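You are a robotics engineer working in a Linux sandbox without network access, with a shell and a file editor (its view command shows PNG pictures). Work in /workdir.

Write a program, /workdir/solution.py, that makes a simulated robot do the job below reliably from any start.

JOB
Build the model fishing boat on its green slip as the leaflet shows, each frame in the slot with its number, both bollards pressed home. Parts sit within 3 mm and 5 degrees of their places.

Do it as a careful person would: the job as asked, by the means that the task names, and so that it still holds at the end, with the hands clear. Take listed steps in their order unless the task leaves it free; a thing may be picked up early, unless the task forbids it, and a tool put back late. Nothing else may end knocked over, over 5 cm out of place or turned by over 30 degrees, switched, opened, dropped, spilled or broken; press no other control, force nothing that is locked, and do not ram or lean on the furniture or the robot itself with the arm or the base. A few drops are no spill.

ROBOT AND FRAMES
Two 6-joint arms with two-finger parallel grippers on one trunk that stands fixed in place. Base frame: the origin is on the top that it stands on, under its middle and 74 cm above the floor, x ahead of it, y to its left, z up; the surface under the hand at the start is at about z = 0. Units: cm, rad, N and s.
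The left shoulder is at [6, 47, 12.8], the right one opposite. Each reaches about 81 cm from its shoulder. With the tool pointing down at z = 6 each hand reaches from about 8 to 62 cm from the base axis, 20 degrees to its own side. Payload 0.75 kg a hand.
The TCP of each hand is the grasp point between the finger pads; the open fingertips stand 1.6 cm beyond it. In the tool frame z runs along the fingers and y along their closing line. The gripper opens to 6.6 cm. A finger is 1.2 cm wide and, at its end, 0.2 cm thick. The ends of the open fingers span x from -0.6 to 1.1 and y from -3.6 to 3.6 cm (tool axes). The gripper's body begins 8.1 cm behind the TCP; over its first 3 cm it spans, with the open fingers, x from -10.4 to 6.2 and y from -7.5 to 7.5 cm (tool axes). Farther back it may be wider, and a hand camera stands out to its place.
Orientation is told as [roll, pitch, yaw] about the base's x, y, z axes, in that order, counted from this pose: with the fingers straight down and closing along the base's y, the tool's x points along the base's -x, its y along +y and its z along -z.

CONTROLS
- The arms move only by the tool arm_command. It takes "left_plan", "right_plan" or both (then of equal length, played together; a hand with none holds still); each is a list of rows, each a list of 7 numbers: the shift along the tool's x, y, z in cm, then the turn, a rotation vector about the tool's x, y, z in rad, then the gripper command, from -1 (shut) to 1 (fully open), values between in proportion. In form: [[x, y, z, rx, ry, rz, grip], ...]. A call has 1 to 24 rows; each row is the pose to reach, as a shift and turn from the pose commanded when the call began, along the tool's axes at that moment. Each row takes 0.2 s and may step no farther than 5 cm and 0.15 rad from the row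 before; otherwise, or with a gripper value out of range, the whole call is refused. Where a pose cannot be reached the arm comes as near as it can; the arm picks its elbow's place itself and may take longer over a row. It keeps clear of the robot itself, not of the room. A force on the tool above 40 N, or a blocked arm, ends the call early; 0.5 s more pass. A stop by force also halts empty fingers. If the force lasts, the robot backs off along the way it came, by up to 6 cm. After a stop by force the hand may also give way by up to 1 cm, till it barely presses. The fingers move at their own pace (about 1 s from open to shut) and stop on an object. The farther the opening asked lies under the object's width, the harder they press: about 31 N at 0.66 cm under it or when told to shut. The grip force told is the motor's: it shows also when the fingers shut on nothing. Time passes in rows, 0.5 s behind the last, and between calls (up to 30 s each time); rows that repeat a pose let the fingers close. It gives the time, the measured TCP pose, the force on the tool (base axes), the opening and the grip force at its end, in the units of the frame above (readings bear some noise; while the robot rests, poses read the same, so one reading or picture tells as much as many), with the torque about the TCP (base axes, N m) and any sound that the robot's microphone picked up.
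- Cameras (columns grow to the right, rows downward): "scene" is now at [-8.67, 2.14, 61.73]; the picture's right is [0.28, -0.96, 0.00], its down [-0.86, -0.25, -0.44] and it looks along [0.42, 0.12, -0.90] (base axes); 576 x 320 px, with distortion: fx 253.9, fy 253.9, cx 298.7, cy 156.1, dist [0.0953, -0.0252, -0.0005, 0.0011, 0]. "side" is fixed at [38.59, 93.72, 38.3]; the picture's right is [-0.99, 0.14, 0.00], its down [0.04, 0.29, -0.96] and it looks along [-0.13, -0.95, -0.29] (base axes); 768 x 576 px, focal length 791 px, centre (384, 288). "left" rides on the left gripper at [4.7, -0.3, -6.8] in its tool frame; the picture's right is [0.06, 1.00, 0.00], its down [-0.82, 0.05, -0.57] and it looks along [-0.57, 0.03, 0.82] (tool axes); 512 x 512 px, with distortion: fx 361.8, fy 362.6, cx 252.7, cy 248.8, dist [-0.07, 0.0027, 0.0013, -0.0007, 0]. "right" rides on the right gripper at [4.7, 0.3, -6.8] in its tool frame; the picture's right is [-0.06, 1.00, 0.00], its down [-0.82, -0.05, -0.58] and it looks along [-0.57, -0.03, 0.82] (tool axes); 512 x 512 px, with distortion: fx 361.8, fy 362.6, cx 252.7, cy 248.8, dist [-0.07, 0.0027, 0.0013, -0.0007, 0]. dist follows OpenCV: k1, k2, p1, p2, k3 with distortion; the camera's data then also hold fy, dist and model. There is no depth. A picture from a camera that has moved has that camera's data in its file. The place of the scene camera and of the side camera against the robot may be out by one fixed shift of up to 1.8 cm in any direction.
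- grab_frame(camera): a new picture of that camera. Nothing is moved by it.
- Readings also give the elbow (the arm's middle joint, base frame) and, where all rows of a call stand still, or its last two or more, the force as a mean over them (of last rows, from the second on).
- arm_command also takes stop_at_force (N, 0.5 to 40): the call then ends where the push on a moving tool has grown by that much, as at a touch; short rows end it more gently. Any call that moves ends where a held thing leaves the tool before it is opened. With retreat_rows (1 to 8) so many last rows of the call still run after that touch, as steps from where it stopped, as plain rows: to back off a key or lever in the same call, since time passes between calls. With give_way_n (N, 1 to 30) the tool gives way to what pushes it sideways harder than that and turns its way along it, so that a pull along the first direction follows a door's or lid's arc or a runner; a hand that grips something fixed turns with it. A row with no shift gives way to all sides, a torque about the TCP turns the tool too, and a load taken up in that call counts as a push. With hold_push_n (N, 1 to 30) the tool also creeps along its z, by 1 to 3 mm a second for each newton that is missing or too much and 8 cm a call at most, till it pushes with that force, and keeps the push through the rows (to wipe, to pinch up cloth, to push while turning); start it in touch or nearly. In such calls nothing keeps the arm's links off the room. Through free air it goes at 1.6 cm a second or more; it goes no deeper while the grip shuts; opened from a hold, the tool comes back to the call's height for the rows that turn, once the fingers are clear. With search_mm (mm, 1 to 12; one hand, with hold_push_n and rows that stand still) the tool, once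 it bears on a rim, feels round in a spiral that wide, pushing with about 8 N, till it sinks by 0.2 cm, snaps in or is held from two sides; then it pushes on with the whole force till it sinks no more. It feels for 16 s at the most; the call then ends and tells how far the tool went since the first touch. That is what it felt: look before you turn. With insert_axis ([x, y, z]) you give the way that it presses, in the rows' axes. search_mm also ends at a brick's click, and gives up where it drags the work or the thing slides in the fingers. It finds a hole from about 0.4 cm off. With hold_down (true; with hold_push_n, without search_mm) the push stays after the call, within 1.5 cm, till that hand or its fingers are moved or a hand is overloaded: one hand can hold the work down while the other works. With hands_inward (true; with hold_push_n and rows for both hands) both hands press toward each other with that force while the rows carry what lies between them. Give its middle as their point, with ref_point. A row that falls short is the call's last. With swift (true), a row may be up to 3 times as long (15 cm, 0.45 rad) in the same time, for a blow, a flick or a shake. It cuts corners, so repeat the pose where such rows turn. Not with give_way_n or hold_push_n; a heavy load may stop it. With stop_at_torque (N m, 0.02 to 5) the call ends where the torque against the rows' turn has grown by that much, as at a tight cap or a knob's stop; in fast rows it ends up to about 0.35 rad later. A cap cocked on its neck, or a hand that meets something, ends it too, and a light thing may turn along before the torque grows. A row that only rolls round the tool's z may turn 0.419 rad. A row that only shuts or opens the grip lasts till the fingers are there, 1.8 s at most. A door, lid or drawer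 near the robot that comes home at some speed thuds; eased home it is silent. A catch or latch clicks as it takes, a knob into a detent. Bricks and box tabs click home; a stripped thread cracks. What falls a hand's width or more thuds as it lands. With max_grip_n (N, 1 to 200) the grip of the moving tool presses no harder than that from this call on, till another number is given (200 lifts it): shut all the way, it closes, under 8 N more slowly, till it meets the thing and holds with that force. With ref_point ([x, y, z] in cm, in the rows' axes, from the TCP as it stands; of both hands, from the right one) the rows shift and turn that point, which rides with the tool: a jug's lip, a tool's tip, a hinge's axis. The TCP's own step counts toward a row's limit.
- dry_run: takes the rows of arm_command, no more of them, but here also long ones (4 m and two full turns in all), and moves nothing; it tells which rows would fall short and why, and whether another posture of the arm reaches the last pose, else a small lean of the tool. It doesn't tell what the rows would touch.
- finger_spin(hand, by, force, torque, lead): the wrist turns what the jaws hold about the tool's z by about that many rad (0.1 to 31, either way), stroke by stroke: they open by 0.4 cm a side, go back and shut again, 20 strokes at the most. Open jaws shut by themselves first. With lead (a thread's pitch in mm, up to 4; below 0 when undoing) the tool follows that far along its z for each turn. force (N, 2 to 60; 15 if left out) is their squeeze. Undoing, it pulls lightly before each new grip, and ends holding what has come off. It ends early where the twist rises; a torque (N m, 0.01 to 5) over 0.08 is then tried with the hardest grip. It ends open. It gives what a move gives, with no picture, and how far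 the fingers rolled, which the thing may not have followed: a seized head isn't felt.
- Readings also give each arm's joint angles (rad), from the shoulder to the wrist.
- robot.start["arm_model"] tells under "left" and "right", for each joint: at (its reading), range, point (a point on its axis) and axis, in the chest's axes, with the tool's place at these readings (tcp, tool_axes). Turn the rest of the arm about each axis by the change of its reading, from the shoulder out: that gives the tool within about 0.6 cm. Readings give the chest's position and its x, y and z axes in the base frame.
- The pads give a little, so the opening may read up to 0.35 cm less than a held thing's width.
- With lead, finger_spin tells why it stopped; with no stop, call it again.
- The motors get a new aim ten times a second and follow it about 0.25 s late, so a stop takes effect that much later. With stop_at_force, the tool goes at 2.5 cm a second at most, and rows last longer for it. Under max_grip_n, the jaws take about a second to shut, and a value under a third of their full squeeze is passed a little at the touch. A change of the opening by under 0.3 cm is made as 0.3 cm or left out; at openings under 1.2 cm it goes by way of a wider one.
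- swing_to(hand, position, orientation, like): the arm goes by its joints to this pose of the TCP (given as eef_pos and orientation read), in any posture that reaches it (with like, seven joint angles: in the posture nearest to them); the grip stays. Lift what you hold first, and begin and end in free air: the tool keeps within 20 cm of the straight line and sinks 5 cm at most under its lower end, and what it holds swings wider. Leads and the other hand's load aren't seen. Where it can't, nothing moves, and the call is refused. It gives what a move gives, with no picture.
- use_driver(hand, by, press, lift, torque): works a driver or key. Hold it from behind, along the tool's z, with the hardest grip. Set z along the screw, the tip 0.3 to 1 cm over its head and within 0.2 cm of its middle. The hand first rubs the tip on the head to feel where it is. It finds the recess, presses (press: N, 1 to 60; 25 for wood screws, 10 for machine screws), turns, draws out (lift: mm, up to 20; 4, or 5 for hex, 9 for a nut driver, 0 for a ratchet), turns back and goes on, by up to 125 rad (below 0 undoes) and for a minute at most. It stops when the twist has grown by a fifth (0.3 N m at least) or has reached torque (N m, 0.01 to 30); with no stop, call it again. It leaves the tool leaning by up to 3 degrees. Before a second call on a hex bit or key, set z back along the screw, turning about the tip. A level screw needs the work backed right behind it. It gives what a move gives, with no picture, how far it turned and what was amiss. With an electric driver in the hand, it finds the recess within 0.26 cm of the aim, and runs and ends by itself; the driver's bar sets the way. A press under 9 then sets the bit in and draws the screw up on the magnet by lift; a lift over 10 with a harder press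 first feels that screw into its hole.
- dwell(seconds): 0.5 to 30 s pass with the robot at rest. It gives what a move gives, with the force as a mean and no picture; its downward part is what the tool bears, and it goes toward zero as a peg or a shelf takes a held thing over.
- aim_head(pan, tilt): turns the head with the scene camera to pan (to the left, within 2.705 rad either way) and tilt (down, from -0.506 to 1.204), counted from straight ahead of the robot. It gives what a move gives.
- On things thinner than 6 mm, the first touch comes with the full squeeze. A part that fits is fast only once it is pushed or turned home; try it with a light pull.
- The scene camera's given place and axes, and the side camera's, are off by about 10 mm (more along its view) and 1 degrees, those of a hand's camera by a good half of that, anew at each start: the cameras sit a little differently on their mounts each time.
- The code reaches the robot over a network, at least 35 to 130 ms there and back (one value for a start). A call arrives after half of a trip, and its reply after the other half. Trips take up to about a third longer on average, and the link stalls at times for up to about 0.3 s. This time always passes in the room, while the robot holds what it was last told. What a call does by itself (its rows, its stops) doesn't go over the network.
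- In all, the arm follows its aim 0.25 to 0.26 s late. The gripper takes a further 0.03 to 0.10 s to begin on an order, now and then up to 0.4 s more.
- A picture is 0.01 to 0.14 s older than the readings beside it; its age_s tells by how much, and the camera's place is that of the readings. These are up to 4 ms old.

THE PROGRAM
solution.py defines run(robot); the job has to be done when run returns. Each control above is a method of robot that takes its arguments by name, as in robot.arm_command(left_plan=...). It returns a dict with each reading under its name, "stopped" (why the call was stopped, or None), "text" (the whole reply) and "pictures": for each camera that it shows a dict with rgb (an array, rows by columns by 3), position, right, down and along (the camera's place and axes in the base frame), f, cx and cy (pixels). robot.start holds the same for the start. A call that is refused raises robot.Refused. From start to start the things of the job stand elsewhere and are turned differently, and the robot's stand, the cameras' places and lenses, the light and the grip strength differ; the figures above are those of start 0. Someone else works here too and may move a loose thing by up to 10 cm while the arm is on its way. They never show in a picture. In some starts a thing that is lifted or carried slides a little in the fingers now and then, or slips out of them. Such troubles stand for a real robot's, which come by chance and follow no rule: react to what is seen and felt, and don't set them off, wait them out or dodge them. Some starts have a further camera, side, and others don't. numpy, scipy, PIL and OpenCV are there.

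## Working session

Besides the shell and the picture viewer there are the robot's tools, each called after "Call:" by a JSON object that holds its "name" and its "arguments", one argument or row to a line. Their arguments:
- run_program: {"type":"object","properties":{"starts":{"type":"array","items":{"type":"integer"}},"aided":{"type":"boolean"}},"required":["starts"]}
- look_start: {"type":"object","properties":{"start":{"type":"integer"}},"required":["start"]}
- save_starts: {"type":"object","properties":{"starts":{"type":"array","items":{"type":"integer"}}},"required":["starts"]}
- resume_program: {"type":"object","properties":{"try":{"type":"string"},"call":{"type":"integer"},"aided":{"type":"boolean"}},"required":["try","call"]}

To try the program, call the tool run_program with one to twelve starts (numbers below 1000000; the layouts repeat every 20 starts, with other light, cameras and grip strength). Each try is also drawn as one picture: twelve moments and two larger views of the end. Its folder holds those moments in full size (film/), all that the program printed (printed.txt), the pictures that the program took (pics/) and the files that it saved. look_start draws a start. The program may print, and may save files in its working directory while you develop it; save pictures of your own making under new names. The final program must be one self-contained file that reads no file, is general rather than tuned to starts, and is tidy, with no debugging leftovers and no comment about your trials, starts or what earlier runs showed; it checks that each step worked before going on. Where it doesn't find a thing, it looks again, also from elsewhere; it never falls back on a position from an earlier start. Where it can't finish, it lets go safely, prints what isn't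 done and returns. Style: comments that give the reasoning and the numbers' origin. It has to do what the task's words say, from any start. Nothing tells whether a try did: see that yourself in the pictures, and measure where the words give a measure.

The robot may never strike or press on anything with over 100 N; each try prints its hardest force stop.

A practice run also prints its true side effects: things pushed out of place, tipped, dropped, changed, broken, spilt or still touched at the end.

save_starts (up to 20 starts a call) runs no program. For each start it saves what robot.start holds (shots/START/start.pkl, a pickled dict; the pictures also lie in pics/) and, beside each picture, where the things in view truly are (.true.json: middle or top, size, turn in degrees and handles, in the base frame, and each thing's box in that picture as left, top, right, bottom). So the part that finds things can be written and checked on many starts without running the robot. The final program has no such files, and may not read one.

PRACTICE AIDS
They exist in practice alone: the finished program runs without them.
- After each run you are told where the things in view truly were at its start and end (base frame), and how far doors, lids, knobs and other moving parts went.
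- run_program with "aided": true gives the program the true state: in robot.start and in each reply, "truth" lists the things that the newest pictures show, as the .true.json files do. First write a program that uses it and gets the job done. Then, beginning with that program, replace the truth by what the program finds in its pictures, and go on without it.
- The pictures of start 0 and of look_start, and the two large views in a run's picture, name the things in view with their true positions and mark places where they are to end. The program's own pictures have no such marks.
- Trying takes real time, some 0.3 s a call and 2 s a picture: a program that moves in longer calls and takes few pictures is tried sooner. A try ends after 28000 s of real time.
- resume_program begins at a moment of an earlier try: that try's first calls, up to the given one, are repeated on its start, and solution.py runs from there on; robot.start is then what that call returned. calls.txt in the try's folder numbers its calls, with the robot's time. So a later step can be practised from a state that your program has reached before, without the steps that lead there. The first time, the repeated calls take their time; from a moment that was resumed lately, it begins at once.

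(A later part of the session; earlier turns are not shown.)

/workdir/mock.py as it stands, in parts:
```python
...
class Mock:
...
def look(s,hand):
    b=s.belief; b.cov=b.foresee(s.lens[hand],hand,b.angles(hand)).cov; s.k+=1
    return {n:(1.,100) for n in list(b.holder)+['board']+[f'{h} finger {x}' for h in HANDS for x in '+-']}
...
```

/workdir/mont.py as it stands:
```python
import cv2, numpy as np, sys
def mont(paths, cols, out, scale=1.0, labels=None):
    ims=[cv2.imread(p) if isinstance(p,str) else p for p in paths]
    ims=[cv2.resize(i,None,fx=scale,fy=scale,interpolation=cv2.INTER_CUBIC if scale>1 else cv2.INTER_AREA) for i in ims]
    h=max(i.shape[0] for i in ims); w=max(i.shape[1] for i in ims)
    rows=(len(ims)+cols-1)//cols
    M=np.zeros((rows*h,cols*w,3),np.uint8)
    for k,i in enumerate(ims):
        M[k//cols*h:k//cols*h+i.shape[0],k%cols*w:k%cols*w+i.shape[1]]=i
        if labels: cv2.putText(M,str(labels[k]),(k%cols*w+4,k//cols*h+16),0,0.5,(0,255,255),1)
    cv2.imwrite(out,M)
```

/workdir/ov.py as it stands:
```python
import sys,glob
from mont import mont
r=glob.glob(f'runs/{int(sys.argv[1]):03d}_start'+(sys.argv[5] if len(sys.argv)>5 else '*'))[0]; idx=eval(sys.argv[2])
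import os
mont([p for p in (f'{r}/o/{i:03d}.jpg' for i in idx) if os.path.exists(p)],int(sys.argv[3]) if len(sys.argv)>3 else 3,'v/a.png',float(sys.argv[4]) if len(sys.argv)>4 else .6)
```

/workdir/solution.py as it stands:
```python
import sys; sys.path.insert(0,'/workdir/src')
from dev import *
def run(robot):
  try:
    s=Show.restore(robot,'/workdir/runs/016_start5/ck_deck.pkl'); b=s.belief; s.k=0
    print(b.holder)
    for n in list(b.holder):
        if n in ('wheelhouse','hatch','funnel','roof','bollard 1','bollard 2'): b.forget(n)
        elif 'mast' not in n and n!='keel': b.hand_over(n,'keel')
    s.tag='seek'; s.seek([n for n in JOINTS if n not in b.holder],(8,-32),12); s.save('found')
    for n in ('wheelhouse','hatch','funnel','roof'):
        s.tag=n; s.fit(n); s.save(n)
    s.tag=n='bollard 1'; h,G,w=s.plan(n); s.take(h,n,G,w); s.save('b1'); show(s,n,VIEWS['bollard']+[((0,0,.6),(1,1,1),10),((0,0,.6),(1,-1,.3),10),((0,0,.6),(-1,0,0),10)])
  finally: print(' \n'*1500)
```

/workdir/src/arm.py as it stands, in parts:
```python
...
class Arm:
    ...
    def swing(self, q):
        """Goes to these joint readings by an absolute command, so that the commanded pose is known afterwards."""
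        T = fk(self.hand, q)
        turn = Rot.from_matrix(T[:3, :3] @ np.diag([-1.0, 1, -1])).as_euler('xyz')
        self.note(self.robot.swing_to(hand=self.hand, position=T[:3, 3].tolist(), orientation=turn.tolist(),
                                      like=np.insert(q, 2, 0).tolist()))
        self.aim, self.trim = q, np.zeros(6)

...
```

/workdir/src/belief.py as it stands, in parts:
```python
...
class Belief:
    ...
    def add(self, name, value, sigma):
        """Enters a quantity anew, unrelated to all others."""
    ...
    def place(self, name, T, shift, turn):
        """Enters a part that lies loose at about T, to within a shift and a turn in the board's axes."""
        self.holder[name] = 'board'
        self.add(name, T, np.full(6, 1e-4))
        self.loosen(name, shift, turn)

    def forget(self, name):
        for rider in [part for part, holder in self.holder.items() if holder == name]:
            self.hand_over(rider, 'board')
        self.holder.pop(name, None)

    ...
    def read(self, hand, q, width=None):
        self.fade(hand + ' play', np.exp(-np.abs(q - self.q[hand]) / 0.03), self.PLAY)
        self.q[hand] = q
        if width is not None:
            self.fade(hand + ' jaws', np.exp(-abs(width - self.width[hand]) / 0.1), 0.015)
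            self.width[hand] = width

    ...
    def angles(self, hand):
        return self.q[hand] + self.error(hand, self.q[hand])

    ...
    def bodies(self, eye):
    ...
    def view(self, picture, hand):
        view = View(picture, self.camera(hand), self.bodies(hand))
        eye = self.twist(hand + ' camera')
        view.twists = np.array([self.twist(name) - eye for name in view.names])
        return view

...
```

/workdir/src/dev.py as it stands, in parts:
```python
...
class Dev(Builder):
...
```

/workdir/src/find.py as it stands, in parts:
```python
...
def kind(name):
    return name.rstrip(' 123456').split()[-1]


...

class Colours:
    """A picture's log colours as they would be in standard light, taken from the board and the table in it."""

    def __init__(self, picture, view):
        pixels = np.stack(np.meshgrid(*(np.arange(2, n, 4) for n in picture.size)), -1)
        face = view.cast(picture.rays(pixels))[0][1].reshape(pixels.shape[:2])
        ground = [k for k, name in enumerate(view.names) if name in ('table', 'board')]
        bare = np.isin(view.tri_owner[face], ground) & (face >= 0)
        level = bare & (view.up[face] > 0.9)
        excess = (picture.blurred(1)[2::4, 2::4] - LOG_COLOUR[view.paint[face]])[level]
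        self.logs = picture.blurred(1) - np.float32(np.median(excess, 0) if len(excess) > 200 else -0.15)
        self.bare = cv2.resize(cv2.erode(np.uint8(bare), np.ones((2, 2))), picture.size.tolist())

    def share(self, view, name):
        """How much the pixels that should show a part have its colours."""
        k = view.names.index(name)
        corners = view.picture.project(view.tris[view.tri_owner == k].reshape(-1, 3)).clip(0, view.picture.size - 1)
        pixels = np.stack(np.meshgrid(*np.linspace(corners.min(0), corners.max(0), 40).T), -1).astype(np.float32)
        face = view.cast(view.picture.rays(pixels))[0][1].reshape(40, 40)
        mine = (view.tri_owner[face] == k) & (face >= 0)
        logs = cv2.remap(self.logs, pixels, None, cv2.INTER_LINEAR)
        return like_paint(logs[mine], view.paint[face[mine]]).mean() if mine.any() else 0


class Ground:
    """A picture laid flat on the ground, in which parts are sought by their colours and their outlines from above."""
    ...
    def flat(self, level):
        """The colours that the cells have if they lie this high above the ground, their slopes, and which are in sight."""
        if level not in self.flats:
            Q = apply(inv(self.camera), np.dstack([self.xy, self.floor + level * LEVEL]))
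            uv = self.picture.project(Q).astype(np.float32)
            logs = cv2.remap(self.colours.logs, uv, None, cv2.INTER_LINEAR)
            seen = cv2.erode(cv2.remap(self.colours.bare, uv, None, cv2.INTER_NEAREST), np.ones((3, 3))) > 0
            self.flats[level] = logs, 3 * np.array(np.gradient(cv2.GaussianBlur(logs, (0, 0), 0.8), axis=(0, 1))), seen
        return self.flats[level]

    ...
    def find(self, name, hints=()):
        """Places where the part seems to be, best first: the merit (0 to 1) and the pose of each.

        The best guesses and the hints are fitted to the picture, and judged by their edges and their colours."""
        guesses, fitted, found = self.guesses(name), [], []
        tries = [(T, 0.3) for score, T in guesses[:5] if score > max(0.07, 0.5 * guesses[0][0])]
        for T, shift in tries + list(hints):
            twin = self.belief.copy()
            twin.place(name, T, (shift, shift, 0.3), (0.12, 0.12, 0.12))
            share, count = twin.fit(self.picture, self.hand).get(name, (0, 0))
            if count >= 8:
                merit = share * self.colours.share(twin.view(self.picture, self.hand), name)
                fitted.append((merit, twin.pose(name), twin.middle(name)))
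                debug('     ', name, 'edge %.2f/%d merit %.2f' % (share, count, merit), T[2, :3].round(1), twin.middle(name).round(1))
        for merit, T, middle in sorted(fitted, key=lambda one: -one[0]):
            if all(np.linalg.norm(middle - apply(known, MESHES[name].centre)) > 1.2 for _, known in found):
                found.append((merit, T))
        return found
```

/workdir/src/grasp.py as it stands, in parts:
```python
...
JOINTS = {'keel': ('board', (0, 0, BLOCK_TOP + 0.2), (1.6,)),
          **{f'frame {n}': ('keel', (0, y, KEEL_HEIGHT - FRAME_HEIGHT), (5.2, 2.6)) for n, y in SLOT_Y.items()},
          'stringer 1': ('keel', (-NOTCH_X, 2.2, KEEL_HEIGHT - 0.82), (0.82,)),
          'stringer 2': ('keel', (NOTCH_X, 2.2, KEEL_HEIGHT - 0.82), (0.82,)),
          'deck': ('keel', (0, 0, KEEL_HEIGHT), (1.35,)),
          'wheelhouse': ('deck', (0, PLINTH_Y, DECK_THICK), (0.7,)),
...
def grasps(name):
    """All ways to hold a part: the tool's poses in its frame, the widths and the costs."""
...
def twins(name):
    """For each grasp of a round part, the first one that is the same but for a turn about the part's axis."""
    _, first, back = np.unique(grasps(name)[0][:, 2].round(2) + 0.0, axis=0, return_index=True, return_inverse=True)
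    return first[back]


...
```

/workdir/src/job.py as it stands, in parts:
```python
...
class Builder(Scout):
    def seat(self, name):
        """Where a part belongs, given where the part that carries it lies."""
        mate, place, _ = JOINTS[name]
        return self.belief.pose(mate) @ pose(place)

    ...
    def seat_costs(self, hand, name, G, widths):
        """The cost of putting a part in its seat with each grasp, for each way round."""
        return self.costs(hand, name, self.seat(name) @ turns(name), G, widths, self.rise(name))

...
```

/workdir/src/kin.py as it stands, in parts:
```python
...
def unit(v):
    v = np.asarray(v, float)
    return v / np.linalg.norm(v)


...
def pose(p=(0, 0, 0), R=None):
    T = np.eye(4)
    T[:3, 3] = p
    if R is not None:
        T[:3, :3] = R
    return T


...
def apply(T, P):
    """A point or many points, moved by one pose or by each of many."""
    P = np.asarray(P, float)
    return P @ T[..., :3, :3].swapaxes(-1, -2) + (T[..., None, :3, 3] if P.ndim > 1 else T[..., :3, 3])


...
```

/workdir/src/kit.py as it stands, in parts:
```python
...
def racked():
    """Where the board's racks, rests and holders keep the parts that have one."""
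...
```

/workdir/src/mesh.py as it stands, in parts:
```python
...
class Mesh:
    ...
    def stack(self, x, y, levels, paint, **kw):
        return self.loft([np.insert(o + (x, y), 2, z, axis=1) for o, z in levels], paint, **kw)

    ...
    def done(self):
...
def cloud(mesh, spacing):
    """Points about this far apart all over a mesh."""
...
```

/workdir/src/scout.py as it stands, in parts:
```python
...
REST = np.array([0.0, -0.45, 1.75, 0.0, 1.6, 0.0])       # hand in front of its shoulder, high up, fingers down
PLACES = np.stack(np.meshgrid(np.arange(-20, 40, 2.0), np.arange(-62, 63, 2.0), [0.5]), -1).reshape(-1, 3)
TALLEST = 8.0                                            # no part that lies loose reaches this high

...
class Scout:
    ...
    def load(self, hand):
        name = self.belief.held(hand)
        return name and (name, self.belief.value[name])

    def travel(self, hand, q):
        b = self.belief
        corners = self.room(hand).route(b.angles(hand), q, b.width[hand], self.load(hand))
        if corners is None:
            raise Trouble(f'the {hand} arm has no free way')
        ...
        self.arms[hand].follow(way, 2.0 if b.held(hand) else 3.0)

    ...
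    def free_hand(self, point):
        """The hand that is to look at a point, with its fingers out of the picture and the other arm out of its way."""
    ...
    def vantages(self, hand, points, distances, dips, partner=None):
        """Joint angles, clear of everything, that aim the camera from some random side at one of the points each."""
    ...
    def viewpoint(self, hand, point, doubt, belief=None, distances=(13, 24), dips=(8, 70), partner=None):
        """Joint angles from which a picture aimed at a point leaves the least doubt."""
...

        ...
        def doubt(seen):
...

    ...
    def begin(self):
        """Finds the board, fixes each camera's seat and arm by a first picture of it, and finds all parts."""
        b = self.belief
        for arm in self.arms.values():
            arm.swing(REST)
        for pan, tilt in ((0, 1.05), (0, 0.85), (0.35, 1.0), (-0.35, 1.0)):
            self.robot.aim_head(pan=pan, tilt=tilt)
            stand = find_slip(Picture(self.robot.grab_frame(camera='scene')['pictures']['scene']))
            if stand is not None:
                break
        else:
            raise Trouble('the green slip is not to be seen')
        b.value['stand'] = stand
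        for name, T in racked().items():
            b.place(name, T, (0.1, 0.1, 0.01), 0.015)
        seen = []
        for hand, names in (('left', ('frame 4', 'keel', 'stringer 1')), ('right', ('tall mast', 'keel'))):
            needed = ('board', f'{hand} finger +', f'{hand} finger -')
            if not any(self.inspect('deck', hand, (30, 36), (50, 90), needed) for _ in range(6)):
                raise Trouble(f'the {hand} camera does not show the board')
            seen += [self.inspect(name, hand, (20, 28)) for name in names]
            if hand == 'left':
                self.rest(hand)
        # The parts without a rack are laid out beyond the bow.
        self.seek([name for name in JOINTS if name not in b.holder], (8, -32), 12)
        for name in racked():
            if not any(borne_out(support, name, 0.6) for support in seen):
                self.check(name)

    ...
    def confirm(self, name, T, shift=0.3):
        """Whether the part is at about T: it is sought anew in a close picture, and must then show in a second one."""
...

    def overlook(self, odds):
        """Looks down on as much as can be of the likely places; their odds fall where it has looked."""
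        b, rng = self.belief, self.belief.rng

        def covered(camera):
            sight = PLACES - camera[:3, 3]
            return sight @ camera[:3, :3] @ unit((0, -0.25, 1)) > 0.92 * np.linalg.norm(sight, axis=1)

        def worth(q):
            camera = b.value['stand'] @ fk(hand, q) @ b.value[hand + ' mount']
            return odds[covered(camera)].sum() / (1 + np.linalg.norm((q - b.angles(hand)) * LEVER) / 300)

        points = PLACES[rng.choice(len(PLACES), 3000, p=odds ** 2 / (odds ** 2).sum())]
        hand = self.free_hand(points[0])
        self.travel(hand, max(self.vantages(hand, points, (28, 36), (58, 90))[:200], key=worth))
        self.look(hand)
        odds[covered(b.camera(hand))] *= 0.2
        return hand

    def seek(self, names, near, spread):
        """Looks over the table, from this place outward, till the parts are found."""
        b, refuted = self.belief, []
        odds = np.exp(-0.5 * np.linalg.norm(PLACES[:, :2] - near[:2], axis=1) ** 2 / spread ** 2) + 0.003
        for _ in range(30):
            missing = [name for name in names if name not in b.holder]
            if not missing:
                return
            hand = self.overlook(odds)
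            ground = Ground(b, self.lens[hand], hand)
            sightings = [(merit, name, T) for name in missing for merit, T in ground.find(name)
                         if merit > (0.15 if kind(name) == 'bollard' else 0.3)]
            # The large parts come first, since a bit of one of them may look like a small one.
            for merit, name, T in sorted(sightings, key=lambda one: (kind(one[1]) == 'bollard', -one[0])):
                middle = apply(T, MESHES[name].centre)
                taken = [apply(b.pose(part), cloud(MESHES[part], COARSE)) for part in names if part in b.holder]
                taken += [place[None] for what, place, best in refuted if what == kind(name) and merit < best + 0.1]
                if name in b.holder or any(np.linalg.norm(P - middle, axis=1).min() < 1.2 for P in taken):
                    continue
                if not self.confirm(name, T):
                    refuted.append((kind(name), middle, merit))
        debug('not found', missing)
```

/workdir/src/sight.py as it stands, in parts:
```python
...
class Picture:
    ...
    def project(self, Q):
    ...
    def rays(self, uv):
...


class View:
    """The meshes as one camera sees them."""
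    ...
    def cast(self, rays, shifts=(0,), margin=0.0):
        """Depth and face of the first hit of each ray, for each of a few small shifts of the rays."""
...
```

Call:
{"name": "resume_program", "arguments": {
  "try": "016_start5",
  "call": 495
}}

```text
start 5: the program crashed; ended at 1129 s after 44 calls; force stops 0; side effects: none; picture: runs/018_start5/film.png
truly, at the start (base frame, cm): boat keel middle [46.3, -0.1, 5.4], turned -90.0 degrees; red dot frame middle [25.7, 33.5, 3.5], turned 0.0 degrees; orange dot frame middle [41.3, 33.5, 3.5], turned 0.0 degrees; yellow dot frame middle [30.9, 33.5, 3.5], turned 0.0 degrees; green dot frame middle [46.5, 33.5, 3.5], turned 0.0 degrees; blue dot frame middle [36.1, 33.5, 3.5], turned 0.0 degrees; purple dot frame middle [20.5, 33.5, 3.5], turned 0.0 degrees; deck stringer middle [35.5, 20.8, 2.2], turned 0.0 degrees; deck stringer middle [35.5, 24.4, 2.2], turned 0.0 degrees; boat deck middle [36.7, 0.0, 2.7], turned -90.0 degrees; white wheelhouse middle [45.0, -22.7, 3.0], turned -99.0 degrees; wheelhouse roof middle [48.4, -39.5, 1.5], turned 132.0 degrees; hatch cover middle [34.5, -27.7, 1.8], turned 140.0 degrees; boat funnel middle [28.4, -37.5, 3.8], turned -1.0 degrees; tall mast middle [25.0, -22.5, 7.2], turned -90.0 degrees; short mast middle [25.0, -27.5, 5.4], turned -90.0 degrees
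truly, at the end (base frame, cm): boat keel middle [23.0, -0.1, 7.6], turned -90.0 degrees; red dot frame middle [23.0, 11.0, 8.1], turned -89.0 degrees; orange dot frame middle [23.0, 6.6, 8.1], turned -89.0 degrees; yellow dot frame middle [23.0, 2.2, 8.1], turned -89.0 degrees; green dot frame middle [23.0, -2.2, 8.1], turned -89.0 degrees; blue dot frame middle [23.0, -6.6, 8.1], turned -88.0 degrees; purple dot frame middle [23.0, -11.0, 8.1], turned 90.0 degrees; deck stringer middle [20.4, 2.1, 10.3], turned -90.0 degrees; deck stringer middle [25.6, 2.3, 10.3], turned -90.0 degrees; boat deck middle [23.0, 0.0, 11.6], turned -90.0 degrees; white wheelhouse middle [45.0, -22.7, 3.0], turned -99.0 degrees; wheelhouse roof middle [48.4, -39.5, 1.5], turned 132.0 degrees; hatch cover middle [34.5, -27.8, 1.8], turned 140.0 degrees; boat funnel middle [28.4, -37.5, 3.8], turned -1.0 degrees; tall mast middle [25.0, -22.5, 7.2], turned -90.0 degrees; short mast middle [25.0, -27.5, 5.4], turned -90.0 degrees

 
 
 
 
 
 
 
 
 
 
 
 
 
 
 
 
 
 
 
 
 
 
 
 
 
 
 
 
 
 
 
 
 
 
 
 
 
 
 
 
 
 
 
 
 
 
 
 
 
 
 
 
 
 
 
 
 
 
 
 
 
 
 
 
 
 
 
 
 
 
 
 
 
 
 
 
 
 
 
 
 
 
 
 
 
 
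 
 
 
 
 
 
 
 
 
 
 
 
 
 
 
 
 
 
 
 
 
 
 
 
 
 
 
 
 
 
 
 
 
 
 
 
 
 
 
 
 
 
 
 
 
 
 
 
 
 
 
 
 
 
 
 
 
 
 
 
 
 
 
 
 
 
 
 
 
 
 
 
 
 
 
 
 
 
 
 
 
 
 
 
 
 
 
 
 
 
 
 
 
 
 
 
 
 
 
 
 
 
 
 
 
 
 
 
 
 
 
 
 
 
 
 
 
 
 
 
 
 
 
 
 
 
 
 
 
 
 
 
 
 
 
 
 
 
 
 
 
 
 
 
 
 
 
 
 
 
 
 
 
 
 
 
 
 
 
 
 
 
 
 
 
 
 
 
 
 
 
 
 
 
 
 
 
 
 
 
 
 
 
 
 
 
 
 
 
 
 
 
 
 
 
 
 
 
 
 
 
 
 
 
 
 
 
 
 
 
 
 
 
 
 
 
 
 
 
 
 
 
 
 
 
 
 
 
 
 
 
 
 
 
 
 
 
 
 
 
 
 
 
 
 
 
 
 
 
 
 
 
 
 
 
 
 
 
 
 
 
 
 
 
 
 
 
 
 
 
 
 
 
 
 
 
 
 
 
 
 
 
 
 
 
 
 
 
 
 
 
 
 
 
 
 
 
 
 
 
 
 
 
 
 
 
 
 
 
 
 
 
 
 
 
 
 
 
 
 
 
 
 
 
 
 
 
 
 
 
 
 
 
 
 
 
 
 
 
 
 
 
 
 
 
 
 
 
 
 
 
 
 
 
 
 
 
 
 
 
 
 
 
 
 
 
 
 
 
 
 
 
 
 
 
 
 
 
 
 
 
 
 
 
 
 
 
 
 
 
 
 
 
 
 
 
 
 
 
 
 
 
 
 
 
 
 
 
 
 
 
 
 
 
 
 
 
 
 
 
 
 
 
 
 
 
 
 
 
 
 
 
 
 
 
 
 
 
 
 
 
 
 
 
 
 
 
 
 
 
 
 
 
 
 
 
 
 
 
 
 
 
 
 
 
 
 
 
 
 
 
 
 
 
 
 
 
 
 
 
 
 
 
 
 
 
 
 
 
 
 
 
 
 
 
 
 
 
 
 
 
 
 
 
 
 
 
 
 
 
 
 
 
 
 
 
 
 
 
 
 
 
 
 
 
 
 
 
 
 
 
 
 
 
 
 
 
 
 
 
 
 
 
 
 
 
 
 
 
 
 
 
 
 
 
 
 
 
 
 
 
 
 

Traceback (most recent call last):
  File "solution.py", line 10, in run
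    s.tag='seek'; s.seek([n for n in JOINTS if n not in b.holder],(8,-32),12); s.save('found')
                  ~~~~~~^^^^^^^^^^^^^^^^^^^^^^^^^^^^^^^^^^^^^^^^^^^^^^^^^^^^^
  File "/workdir/src/scout.py", line 237, in seek
    if not self.confirm(name, T):
           ~~~~~~~~~~~~^^^^^^^^^
  File "/workdir/src/scout.py", line 185, in confirm
    self.travel(hand, self.viewpoint(hand, point, lambda seen: np.linalg.norm(seen.doubt(name)), None, (far, far + 9), (55, 90)))
                      ~~~~~~~~~~~~~~^^^^^^^^^^^^^^^^^^^^^^^^^^^^^^^^^^^^^^^^^^^^^^^^^^^^^^^^^^^^^^^^^^^^^^^^^^^^^^^^^^^^^^^^^^^^
  File "/workdir/src/scout.py", line 119, in viewpoint
    q = self.vantages(hand, np.tile(point, (1500, 1)), distances, dips, partner)
  File "/workdir/src/scout.py", line 113, in vantages
    raise Trouble(f'the {hand} hand has no place to look from')
arm.Trouble: the right hand has no place to look from
```

```bash
cd /workdir && sed -i "s/print(' \\\\n'\*1500)/print(' '*3200)/" solution.py; grep -v '^ *$' runs/018_start5/printed.txt | cut -c1-200 | head -120; ls runs/018_start5/o | wc -l
```

```text
{'keel': 'board', 'deck': 'board', 'tall mast': 'board', 'short mast': 'board', 'frame 1': 'board', 'frame 6': 'board', 'frame 4': 'board', 'frame 2': 'board', 'frame 5': 'board', 'frame 3': 'board', 
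  [0 r seek] jump 0.8 
      wheelhouse edge 0.88/150 merit 0.71 [0. 0. 1.] [ 22.1 -22.7   3. ]
      wheelhouse edge 0.58/151 merit 0.44 [ 0.  0. -1.] [ 22.1 -22.6   3. ]
      wheelhouse edge 0.42/177 merit 0.26 [0. 1. 0.] [ 20.  -23.3   3.9]
      wheelhouse edge 0.50/157 merit 0.38 [1. 0. 0.] [ 21.6 -22.7   3.4]
      wheelhouse edge 0.16/184 merit 0.10 [0. 1. 0.] [ 20.3 -22.    3.9]
      hatch edge 1.00/68 merit 0.87 [0. 0. 1.] [ 11.7 -27.8   1.4]
      funnel edge 0.97/36 merit 0.72 [0. 0. 1.] [  5.5 -37.6   3.7]
      funnel edge 0.51/51 merit 0.33 [ 0.  0. -1.] [  4.6 -36.6   4. ]
      funnel edge 0.38/64 merit 0.18 [1. 0. 0.] [  6.  -38.2   1.9]
      roof edge 1.00/61 merit 0.91 [0. 0. 1.] [ 25.3 -39.5   1.5]
      roof edge 0.85/46 merit 0.80 [0. 0. 1.] [ 26.6 -40.2   0.4]
      roof edge 0.40/52 merit 0.28 [0. 0. 1.] [ 27.8 -41.6   0.6]
      bollard 1 edge 0.38/29 merit 0.30 [ 1.   0.  -0.1] [  6.9 -40.1   1.6]
      bollard 1 edge 0.33/33 merit 0.26 [ 0.  0. -1.] [  7.9 -39.5   1.9]
      bollard 1 edge 0.20/15 merit 0.09 [ 1.   0.  -0.1] [ -0.9 -11.8   3.6]
      bollard 1 edge 0.14/35 merit 0.08 [ 0.  0. -1.] [  6.7 -39.4   2. ]
      bollard 1 edge 0.03/37 merit 0.01 [ 0.  0. -1.] [ -0.9 -12.2   3.9]
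      bollard 2 edge 0.38/29 merit 0.30 [ 1.   0.  -0.1] [  6.9 -40.1   1.7]
      bollard 2 edge 0.10/29 merit 0.08 [ 0.  0. -1.] [  8.1 -39.6   2. ]
      bollard 2 edge 0.10/20 merit 0.04 [ 1.   0.  -0.1] [ -0.9 -11.8   3.6]
      bollard 2 edge 0.16/37 merit 0.09 [ 0.  0. -1.] [  6.7 -39.4   2. ]
      bollard 2 edge 0.03/40 merit 0.01 [ 0.  0. -1.] [ -0.9 -12.2   3.9]
  [1 r seek] jump 1.2 
      roof edge 1.00/131 merit 0.88 [0. 0. 1.] [ 25.4 -39.5   1.6]
      roof edge 1.00/131 merit 0.88 [0. 0. 1.] [ 25.4 -39.5   1.6]
  [2 r seek] jump 0.4 
found roof 0.88 [ 25.4 -39.5   1.6] [0.01 0.02 1.  ]
  [3 r seek] jump 1.0 frame 1:0.53/43
      hatch edge 0.99/133 merit 0.57 [0. 0. 1.] [ 11.5 -27.7   1.7]
      hatch edge 0.98/133 merit 0.57 [0.1 0.1 1. ] [ 11.5 -27.7   1.7]
  [4 r seek] jump 1.3 frame 2:0.37/19
found hatch 0.57 [ 11.4 -27.7   1.7] [0.15 0.11 0.98]
  [5 r seek] jump 1.2 hatch:0.54/35
      funnel edge 0.95/74 merit 0.57 [0. 0. 1.] [  5.3 -37.5   3.8]
      funnel edge 0.35/91 merit 0.15 [1. 0. 0.] [  3.7 -37.7   2. ]
      funnel edge 0.14/87 merit 0.04 [1. 0. 0.] [  5.2 -37.4   1.9]
      funnel edge 0.41/107 merit 0.17 [ 0.  0. -1.] [  6.3 -37.5   3.9]
      funnel edge 0.97/75 merit 0.58 [-0.  0.  1.] [  5.3 -37.5   3.8]
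  [6 r seek] jump 0.8 
found funnel 0.58 [  5.4 -37.5   3.9] [ 0.01 -0.    1.  ]
  [7 r seek] jump 1.5 
      wheelhouse edge 0.97/363 merit 0.71 [ 0.  0. -1.] [ 22.  -22.7   3.1]
      wheelhouse edge 0.97/363 merit 0.71 [0. 0. 1.] [ 22.  -22.7   3.1]
      wheelhouse edge 0.49/233 merit 0.24 [1. 0. 0.] [ 21.7 -22.7   2.8]
      wheelhouse edge 0.03/203 merit 0.01 [0. 1. 0.] [ 21.7 -23.8   3.9]
      wheelhouse edge 0.33/316 merit 0.16 [0. 1. 0.] [ 22.1 -23.    4.1]
      wheelhouse edge 0.97/362 merit 0.71 [-0. -0.  1.] [ 22.  -22.7   3.1]
  [8 r seek] jump 0.3 
found wheelhouse 0.71 [ 22.  -22.7   3.1] [-0. -0.  1.]
  [9 r seek] jump 0.4 
      bollard 2 edge 0.08/36 merit 0.00 [ 1.  -0.  -0.1] [  6.9 -40.1   1.7]
refuted bollard 2 [  6.9 -40.1   1.7]
  [10 r seek] jump 0.8 
      bollard 1 edge 0.87/23 merit 0.58 [ 1.   0.  -0.1] [ -3.9 -27.9   1.7]
      bollard 1 edge 0.50/38 merit 0.31 [ 0.  0. -1.] [ -3.5 -27.6   1.9]
      bollard 2 edge 0.87/23 merit 0.58 [ 1.   0.  -0.1] [ -3.9 -27.9   1.7]
      bollard 2 edge 0.50/40 merit 0.31 [ 0.  0. -1.] [ -3.5 -27.6   2. ]
  [11 r seek] jump 0.9 
      bollard 2 edge 0.79/29 merit 0.50 [ 1.   0.  -0.1] [ -3.9 -27.9   1.6]
      bollard 2 edge 0.17/58 merit 0.08 [ 0.  0. -1.] [ -3.5 -27.4   2. ]
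      bollard 2 edge 0.86/29 merit 0.55 [ 1.  -0.  -0.1] [ -3.9 -27.9   1.6]
  [12 r seek] jump 0.4 
found bollard 2 0.55 [ -3.9 -27.9   1.5] [ 1.   -0.01  0.06]
  [13 r seek] jump 1.0 frame 1:0.47/17
      bollard 1 edge 0.35/23 merit 0.12 [ 0.  0. -1.] [  0.6 -14.6   3.8]
      bollard 1 edge 0.07/30 merit 0.02 [ 0.  0. -1.] [  2.4 -10.4   3.9]
      bollard 1 edge 0.25/16 merit 0.08 [ 1.   0.  -0.1] [  0.4 -12.4   3.6]
      bollard 1 edge 0.00/29 merit 0.00 [ 0.  0. -1.] [  1.  -15.8   3.9]
      bollard 1 edge 0.05/21 merit 0.01 [ 1.   0.  -0.1] [  1.2 -15.2   3.6]
  [14 r seek] jump 1.2 
      bollard 1 edge 0.18/11 merit 0.07 [ 1.   0.  -0.1] [ -7.7 -13.2   0.8]
      bollard 1 edge 0.44/25 merit 0.12 [ 0.  0. -1.] [ -7.7 -13.5   1.1]
  [15 r seek] jump 1.8 
      bollard 1 edge 0.30/23 merit 0.08 [ 0.  0. -1.] [  0.7 -15.3   3.8]
      bollard 1 edge 0.04/27 merit 0.01 [ 0.  0. -1.] [  1.4 -17.3   3.9]
      bollard 1 edge 0.05/19 merit 0.02 [ 1.   0.  -0.1] [  0.2 -13.5   3.6]
      bollard 1 edge 0.21/24 merit 0.07 [ 0.  0. -1.] [  0.4 -13.9   3.9]
      bollard 1 edge 0.00/29 merit 0.00 [ 1.   0.  -0.1] [  0.8 -17.7   3.6]
  [16 r seek] jump 0.7 
  [17 r seek] jump 1.2 
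      bollard 1 edge 0.00/26 merit 0.00 [ 1.   0.  -0.1] [  3.9 -17.2   3.6]
  [18 r seek] jump 1.0 
      bollard 1 edge 0.24/25 merit 0.11 [ 1.   0.  -0.1] [-20.8 -67.8   0.8]
      bollard 1 edge 0.36/14 merit 0.16 [ 1.   0.  -0.1] [-15.6 -67.9   0.8]
      bollard 1 edge 0.32/22 merit 0.14 [ 1.   0.  -0.1] [-17.8 -67.9   0.8]
Traceback (most recent call last):
  File "solution.py", line 10, in run
    s.tag='seek'; s.seek([n for n in JOINTS if n not in b.holder],(8,-32),12); s.save('found')
                  ~~~~~~^^^^^^^^^^^^^^^^^^^^^^^^^^^^^^^^^^^^^^^^^^^^^^^^^^^^^
  File "/workdir/src/scout.py", line 237, in seek
    if not self.confirm(name, T):
           ~~~~~~~~~~~~^^^^^^^^^
  File "/workdir/src/scout.py", line 185, in confirm
    self.travel(hand, self.viewpoint(hand, point, lambda seen: np.linalg.norm(seen.doubt(name)), None, (far, far + 9), (55, 90)))
                      ~~~~~~~~~~~~~~^^^^^^^^^^^^^^^^^^^^^^^^^^^^^^^^^^^^^^^^^^^^^^^^^^^^^^^^^^^^^^^^^^^^^^^^^^^^^^^^^^^^^^^^^^^^
  File "/workdir/src/scout.py", line 119, in viewpoint
    q = self.vantages(hand, np.tile(point, (1500, 1)), distances, dips, partner)
  File "/workdir/src/scout.py", line 113, in vantages
    raise Trouble(f'the {hand} hand has no place to look from')
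arm.Trouble: the right hand has no place to look from
38
```

```bash
cd /workdir && python ov.py 18 "[0,4,9,11,12,13,14,15,16]" 3 .58
```

```text
(no output)
```

View /workdir/v/a.png

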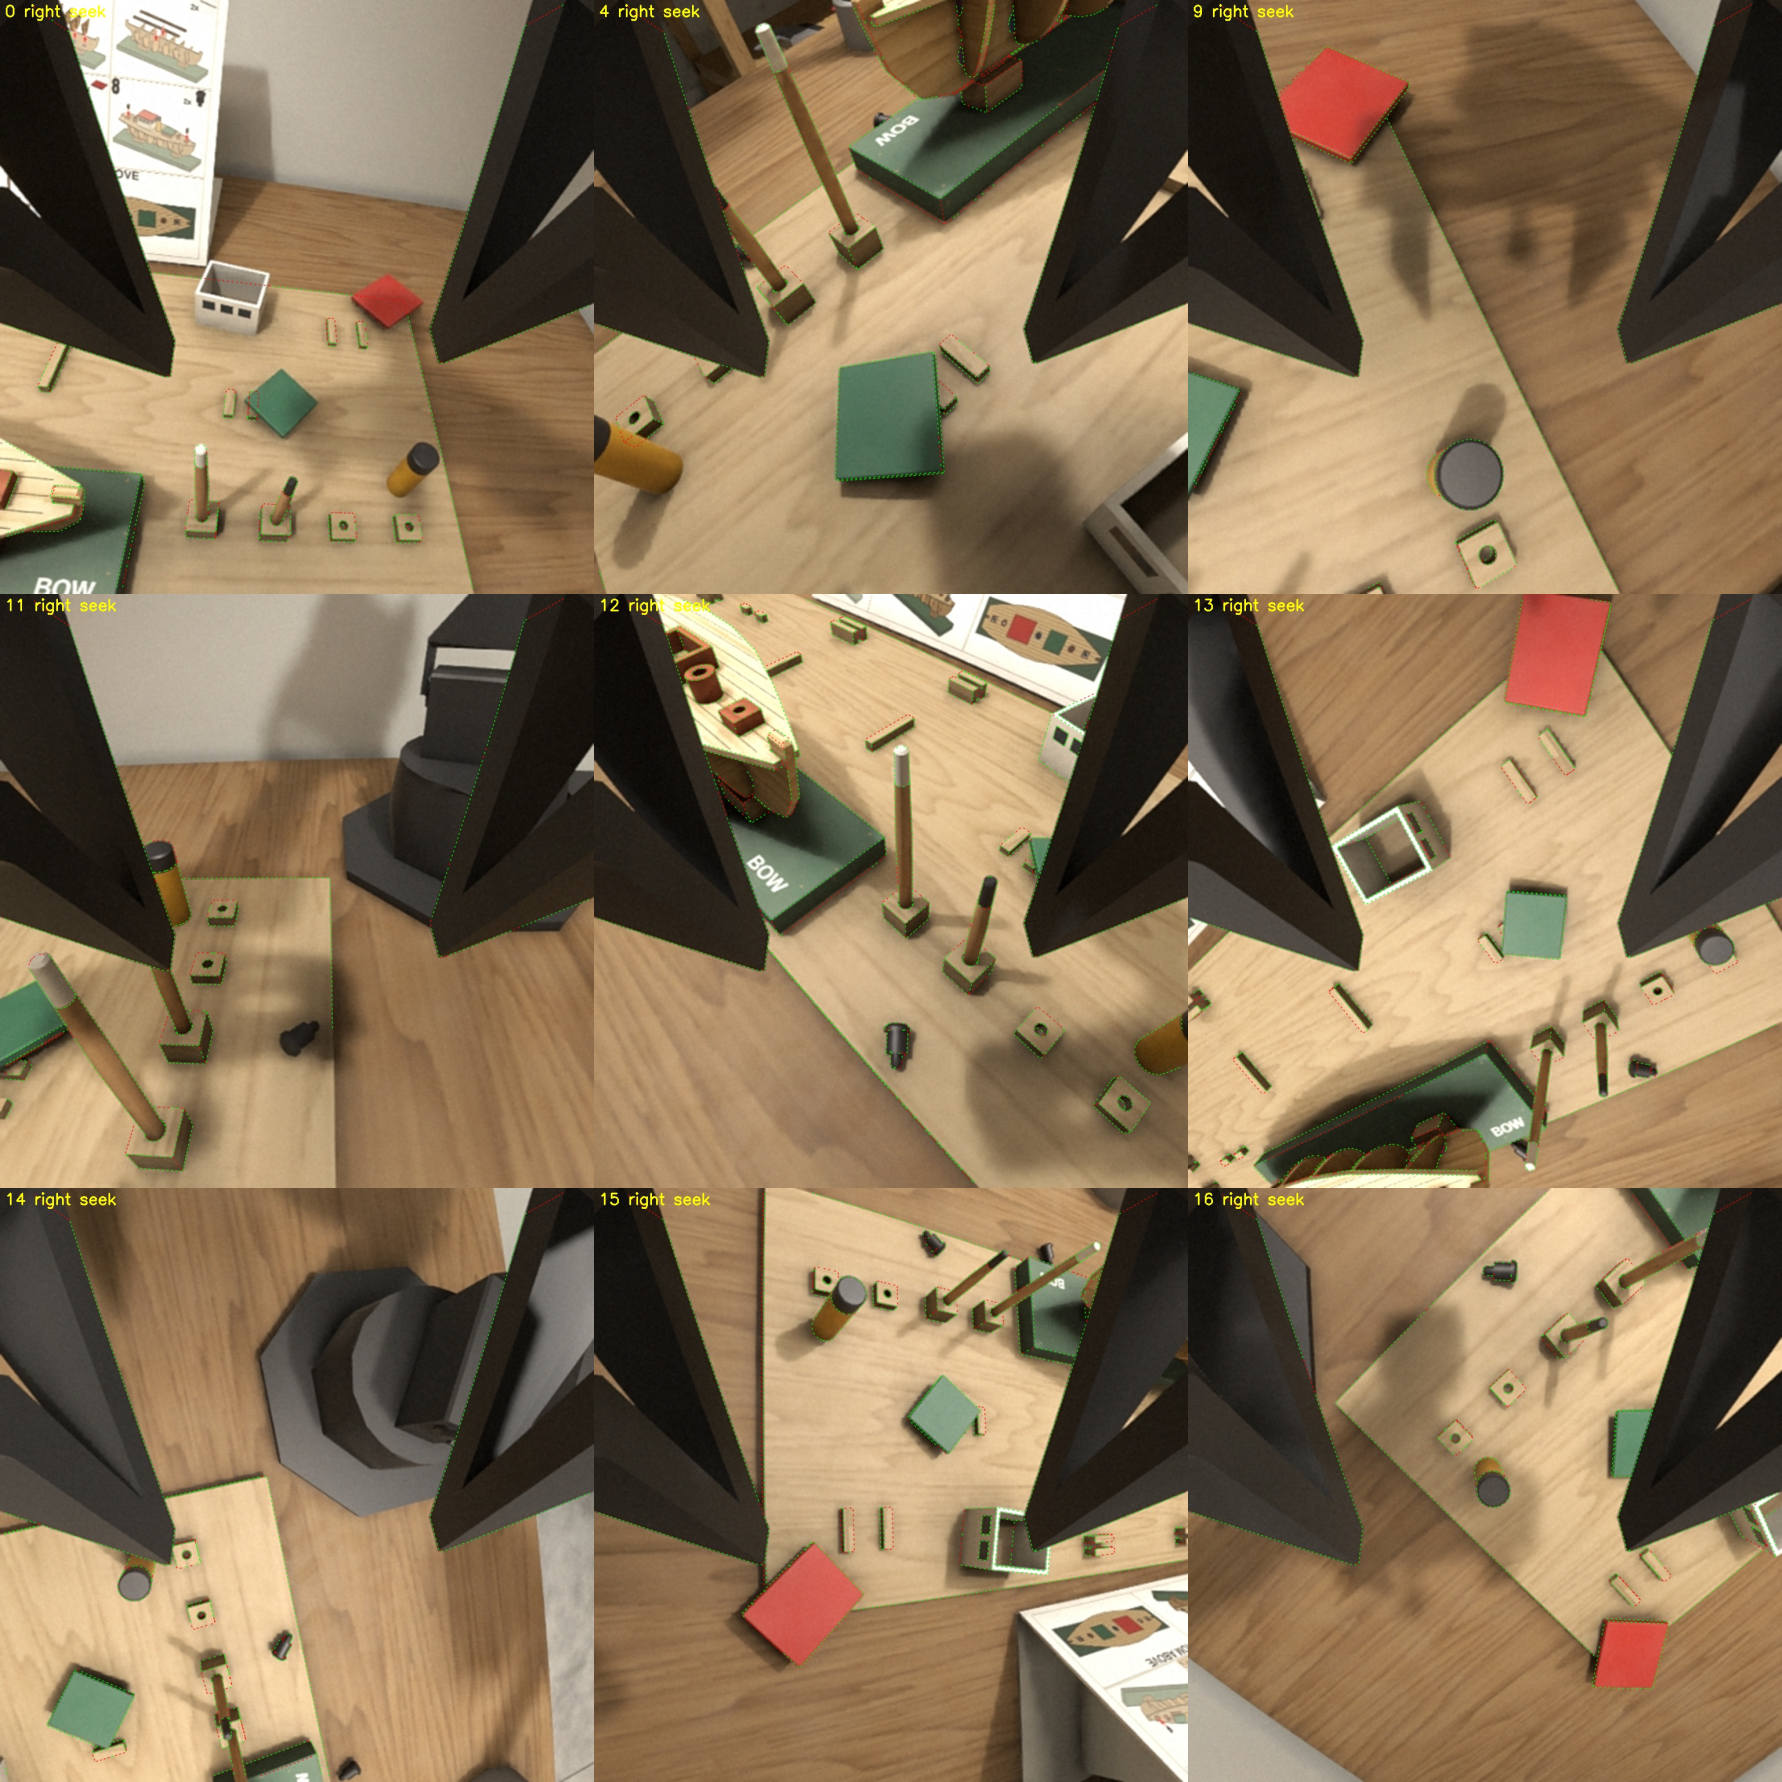

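```bash
cd /workdir && python - <<'E'
s=open('src/scout.py').read()
a=s.index('    def overlook(')
s=s[:a]+'''    def overlook(self, odds):
        """Looks down on as much as can be of the likely places; their odds fall where it has seen the ground."""
        b, rng = self.belief, self.belief.rng
        points = PLACES[rng.choice(len(PLACES), 3000, p=odds ** 2 / (odds ** 2).sum())]
        hand = self.free_hand(points[0])
        lens = self.lens[hand]
        fingers = View(lens, b.camera(hand), [body for body in b.bodies(hand) if body[0].startswith(hand)])
        free = np.uint8(faces(fingers) < 0)

        def covered(camera, mask):
            """The places that lie near enough, and well inside the free part of a picture."""
            Q = apply(inv(camera), PLACES)
            mask = cv2.erode(mask, np.ones((13, 13)), borderValue=0)
            inside = cv2.remap(mask, np.float32(lens.project(Q) / 4)[None], None, cv2.INTER_NEAREST)[0]
            return (inside > 0) & (Q[:, 2] > 0) & (np.linalg.norm(Q, axis=1) < 1.35 * camera[2, 3])

        def worth(q):
            camera = b.value['stand'] @ fk(hand, q) @ b.value[hand + ' mount']
            return odds[covered(camera, free)].sum() / (1 + np.linalg.norm((q - b.angles(hand)) * LEVER) / 400)

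        self.travel(hand, max(self.vantages(hand, points, (28, 36), (58, 90))[:300], key=worth))
        self.look(hand)
        ground = Ground(b, self.lens[hand], hand)
        odds[covered(ground.camera, free)] *= 0.5
        odds[covered(ground.camera, np.ascontiguousarray(ground.colours.bare[2::4, 2::4]))] *= 0.4
        return ground

    def seek(self, names, near, spread):
        """Looks over the table, from this place outward, till the parts are found."""
        b, refuted = self.belief, []
        odds = np.exp(-0.5 * (np.linalg.norm(PLACES[:, :2] - near[:2], axis=1) / spread) ** 3) + 0.002
        for _ in range(30):
            missing = [name for name in names if name not in b.holder]
            if not missing:
                return
            ground = self.overlook(odds)
            sightings = [(merit, name, T) for name in missing for merit, T in ground.find(name)
                         if merit > (0.15 if kind(name) == 'bollard' else 0.3)]
            # The large parts come first, since a bit of one of them may look like a small one.
            for merit, name, T in sorted(sightings, key=lambda one: (kind(one[1]) == 'bollard', -one[0])):
                middle, eye = apply(T, MESHES[name].centre), ground.camera[:3, 3]
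                taken = [apply(b.pose(part), cloud(MESHES[part], COARSE)) for part in missing if part in b.holder]
                taken += [place[None] for what, place, best in refuted if what == kind(name) and merit < best + 0.1]
                if name in b.holder or any(np.linalg.norm(np.cross(P - eye, unit(middle - eye)), axis=1).min() < 0.8 for P in taken):
                    continue
                if not self.confirm(name, T):
                    refuted.append((kind(name), middle, merit))
        debug('not found', missing)
'''
s=s.replace('''        self.travel(hand, self.viewpoint(hand, point, lambda seen: np.linalg.norm(seen.doubt(name)), None, (far, far + 9), (55, 90)))
        b.forget(name)
''','''        try:
            # From straight above, a part that is upside down may look the same.
            self.travel(hand, self.viewpoint(hand, point, lambda seen: np.linalg.norm(seen.doubt(name)), None,
                                             (far, far + 9), (45, 70)))
        finally:
            b.forget(name)
''')
s=s.replace("(8, -32), 12)","(4, -30), 17)")
open('src/scout.py','w').write(s)
s=open('src/find.py').read()
s=s.replace('''class Colours:''','''def faces(view):
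    """The face that every fourth pixel of a view shows, or -1."""
    pixels = np.stack(np.meshgrid(*(np.arange(2, n, 4) for n in view.picture.size)), -1)
    return view.cast(view.picture.rays(pixels))[0][1].reshape(pixels.shape[:2])


class Colours:''')
s=s.replace('''        pixels = np.stack(np.meshgrid(*(np.arange(2, n, 4) for n in picture.size)), -1)
        face = view.cast(picture.rays(pixels))[0][1].reshape(pixels.shape[:2])
''','''        face = faces(view)
''')
s=s.replace('''cv2.INTER_NEAREST), np.ones((3, 3))) > 0
''','''cv2.INTER_NEAREST), np.ones((3, 3))) > 0
            seen &= ((self.xy > PLACES[0, :2]) & (self.xy < PLACES[-1, :2])).all(-1)
''')
pl="PLACES = np.stack(np.meshgrid(np.arange(-20, 40, 2.0), np.arange(-62, 63, 2.0), [0.5]), -1).reshape(-1, 3)\n"
s=s.replace("SHADE = ",pl+"SHADE = ",1)
s=s.replace("merit = share * self.colours.share(twin.view(self.picture, self.hand), name)","merit = share * self.colours.share(twin.view(self.picture, self.hand), name) * (1 - 0.05 * (T[2, 2] < -0.5))")
open('src/find.py','w').write(s)
s=open('src/scout.py').read(); open('src/scout.py','w').write(s.replace(pl,''))
E
cat > g1.py <<'E'
import os; os.environ['OMP_NUM_THREADS']='1'; os.environ['OPENBLAS_NUM_THREADS']='1'
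from mock import *
import job
def world(k,upto):
    m=Mock(k); s=Dev(m); b=s.belief
    things=json.load(open(f'/workdir/shots/{k}/pics/000_scene.true.json'))['things']; c=[t for t in things if t['name']=='tall mast'][0]['centre']; org=np.array([c[0]-2,c[1]+22.5,0])
    b.value['stand']=pose(-org)
    for h in HANDS: s.arms[h].swing(REST)
    for n,T in racked().items(): b.place(n,T,.01,.001)
    s.seek([n for n in JOINTS if n not in b.holder],0,0)
    for n in JOINTS:
        if n==upto: break
        b.place(n,s.seat(n),.01,.001)
    return s,b,org
if __name__=='__main__':
  os.chdir('/tmp/m'); done=set()
  for k in range(20):
    s,b,org=world(k,'bollard 1')
    if tuple(org.round()) in done: continue
    done.add(tuple(org.round())); print(k,org.round())
    for n in ('bollard 1','bollard 2'):
        G,w,e=grasps(n); kinds=np.unique(twins(n)); tilt=np.degrees(np.arctan2(G[kinds,2,0],-G[kinds,2,2])).round()
        for h in HANDS:
            c=s.seat_costs(h,n,G[kinds],w[kinds]).min(0)
            print('  ',n,h[0],' '.join('%d:%.1f'%(t,c[tilt==t].min()) for t in np.unique(tilt) if np.isfinite(c[tilt==t].min())))
E
python g1.py
```

```text
0 [23.  5.  0.]
   bollard 1 l -75:1.9 -60:1.5 -45:0.9 -30:0.6 -15:0.5 15:0.5 30:0.6 45:0.9 60:1.6 75:2.6
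   bollard 1 r -90:2.3 -75:1.5 -60:1.1 -45:0.7 -30:0.5 -15:0.4 0:0.3 15:0.4 30:0.5 45:0.8 60:1.1 75:1.5
   bollard 2 l -90:2.9 -75:1.4 -60:1.0 -45:0.8 -30:0.5 -15:0.4 0:0.3 15:0.4 30:0.5 45:0.8 60:1.1 75:1.4
   bollard 2 r 
1 [28. -5.  0.]
   bollard 1 l -75:2.3 -60:1.5 -45:0.9 45:0.9 60:1.5
   bollard 1 r -90:2.5 -75:1.4 -60:1.0 -45:0.7 -30:0.5 -15:0.4 0:0.3 15:0.4 30:0.5 45:0.8 60:1.1 75:1.4
   bollard 2 l -90:2.7 -75:1.4 -60:1.0 -45:0.7 -30:0.5 -15:0.4 0:0.4 15:0.4 30:0.5 45:0.7 60:1.0 75:1.4
   bollard 2 r -60:1.7 -45:0.9 -30:0.6 -15:0.7 15:0.7 30:0.7 45:0.9
3 [ 23. -10.   0.]
   bollard 1 l -45:1.2 45:1.5
   bollard 1 r -90:2.6 -75:1.4 -60:1.1 -45:0.8 -30:0.5 -15:0.4 0:0.3 15:0.4 30:0.6 45:0.8 60:1.1 75:1.4
   bollard 2 l -90:2.8 -75:1.4 -60:1.1 -45:0.8 -30:0.5 -15:0.4 0:0.4 15:0.4 30:0.5 45:0.8 60:1.1 75:1.4
   bollard 2 r -75:3.2 -60:2.0 -45:1.4 -30:0.6 -15:0.4 0:0.5 15:0.5 30:0.6 45:1.4 60:2.0 75:3.9
4 [ 28. -10.   0.]
   bollard 1 l -60:2.0
   bollard 1 r -90:2.7 -75:1.4 -60:1.1 -45:0.8 -30:0.5 -15:0.4 0:0.3 15:0.4 30:0.5 45:0.8 60:1.1 75:1.4
   bollard 2 l -90:2.6 -75:1.4 -60:1.0 -45:0.7 -30:0.5 -15:0.4 0:0.4 15:0.4 30:0.5 45:0.8 60:1.0 75:1.4
   bollard 2 r -60:1.1 -45:0.8 -30:0.6 -15:0.4 15:0.5 30:0.6 45:0.8 60:1.3
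5 [23.  0.  0.]
   bollard 1 l -60:1.9 -45:0.9 -30:0.6 30:0.6 45:0.9
   bollard 1 r -90:2.3 -75:1.4 -60:1.0 -45:0.7 -30:0.5 -15:0.4 0:0.3 15:0.4 30:0.5 45:0.8 60:1.0 75:1.4
   bollard 2 l -90:2.9 -75:1.4 -60:1.0 -45:0.7 -30:0.5 -15:0.4 0:0.3 15:0.4 30:0.5 45:0.7 60:1.0 75:1.4
   bollard 2 r -30:0.6 30:1.3
8 [28.  5.  0.]
   bollard 1 l -75:1.7 -60:1.2 -45:0.8 -30:0.6 -15:0.6 15:0.6 30:0.6 45:0.9 60:1.4 75:2.4
   bollard 1 r -90:2.3 -75:1.4 -60:1.0 -45:0.7 -30:0.5 -15:0.4 0:0.4 15:0.4 30:0.5 45:0.7 60:1.0 75:1.4
   bollard 2 l -90:2.7 -75:1.4 -60:1.0 -45:0.8 -30:0.5 -15:0.4 0:0.3 15:0.4 30:0.5 45:0.8 60:1.1 75:1.4
   bollard 2 r 
13 [28.  0.  0.]
   bollard 1 l -75:2.4 -60:1.4 -45:0.9 -30:0.6 30:0.7 45:0.9 60:1.4
   bollard 1 r -90:2.4 -75:1.4 -60:1.0 -45:0.7 -30:0.5 -15:0.4 0:0.3 15:0.4 30:0.5 45:0.7 60:1.0 75:1.4
   bollard 2 l -90:2.7 -75:1.4 -60:1.0 -45:0.7 -30:0.5 -15:0.4 0:0.3 15:0.4 30:0.5 45:0.7 60:1.0 75:1.4
   bollard 2 r -45:2.0 -30:0.7 45:1.4
18 [23. -5.  0.]
   bollard 1 l -60:1.9 -45:0.9 30:2.1 45:0.9
   bollard 1 r -90:2.4 -75:1.4 -60:1.0 -45:0.8 -30:0.5 -15:0.4 0:0.3 15:0.4 30:0.5 45:0.8 60:1.1 75:1.4
   bollard 2 l -90:2.8 -75:1.4 -60:1.0 -45:0.7 -30:0.5 -15:0.4 0:0.3 15:0.4 30:0.5 45:0.8 60:1.0 75:1.5
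   bollard 2 r -30:0.6 -15:0.5 15:0.5 30:0.7
```

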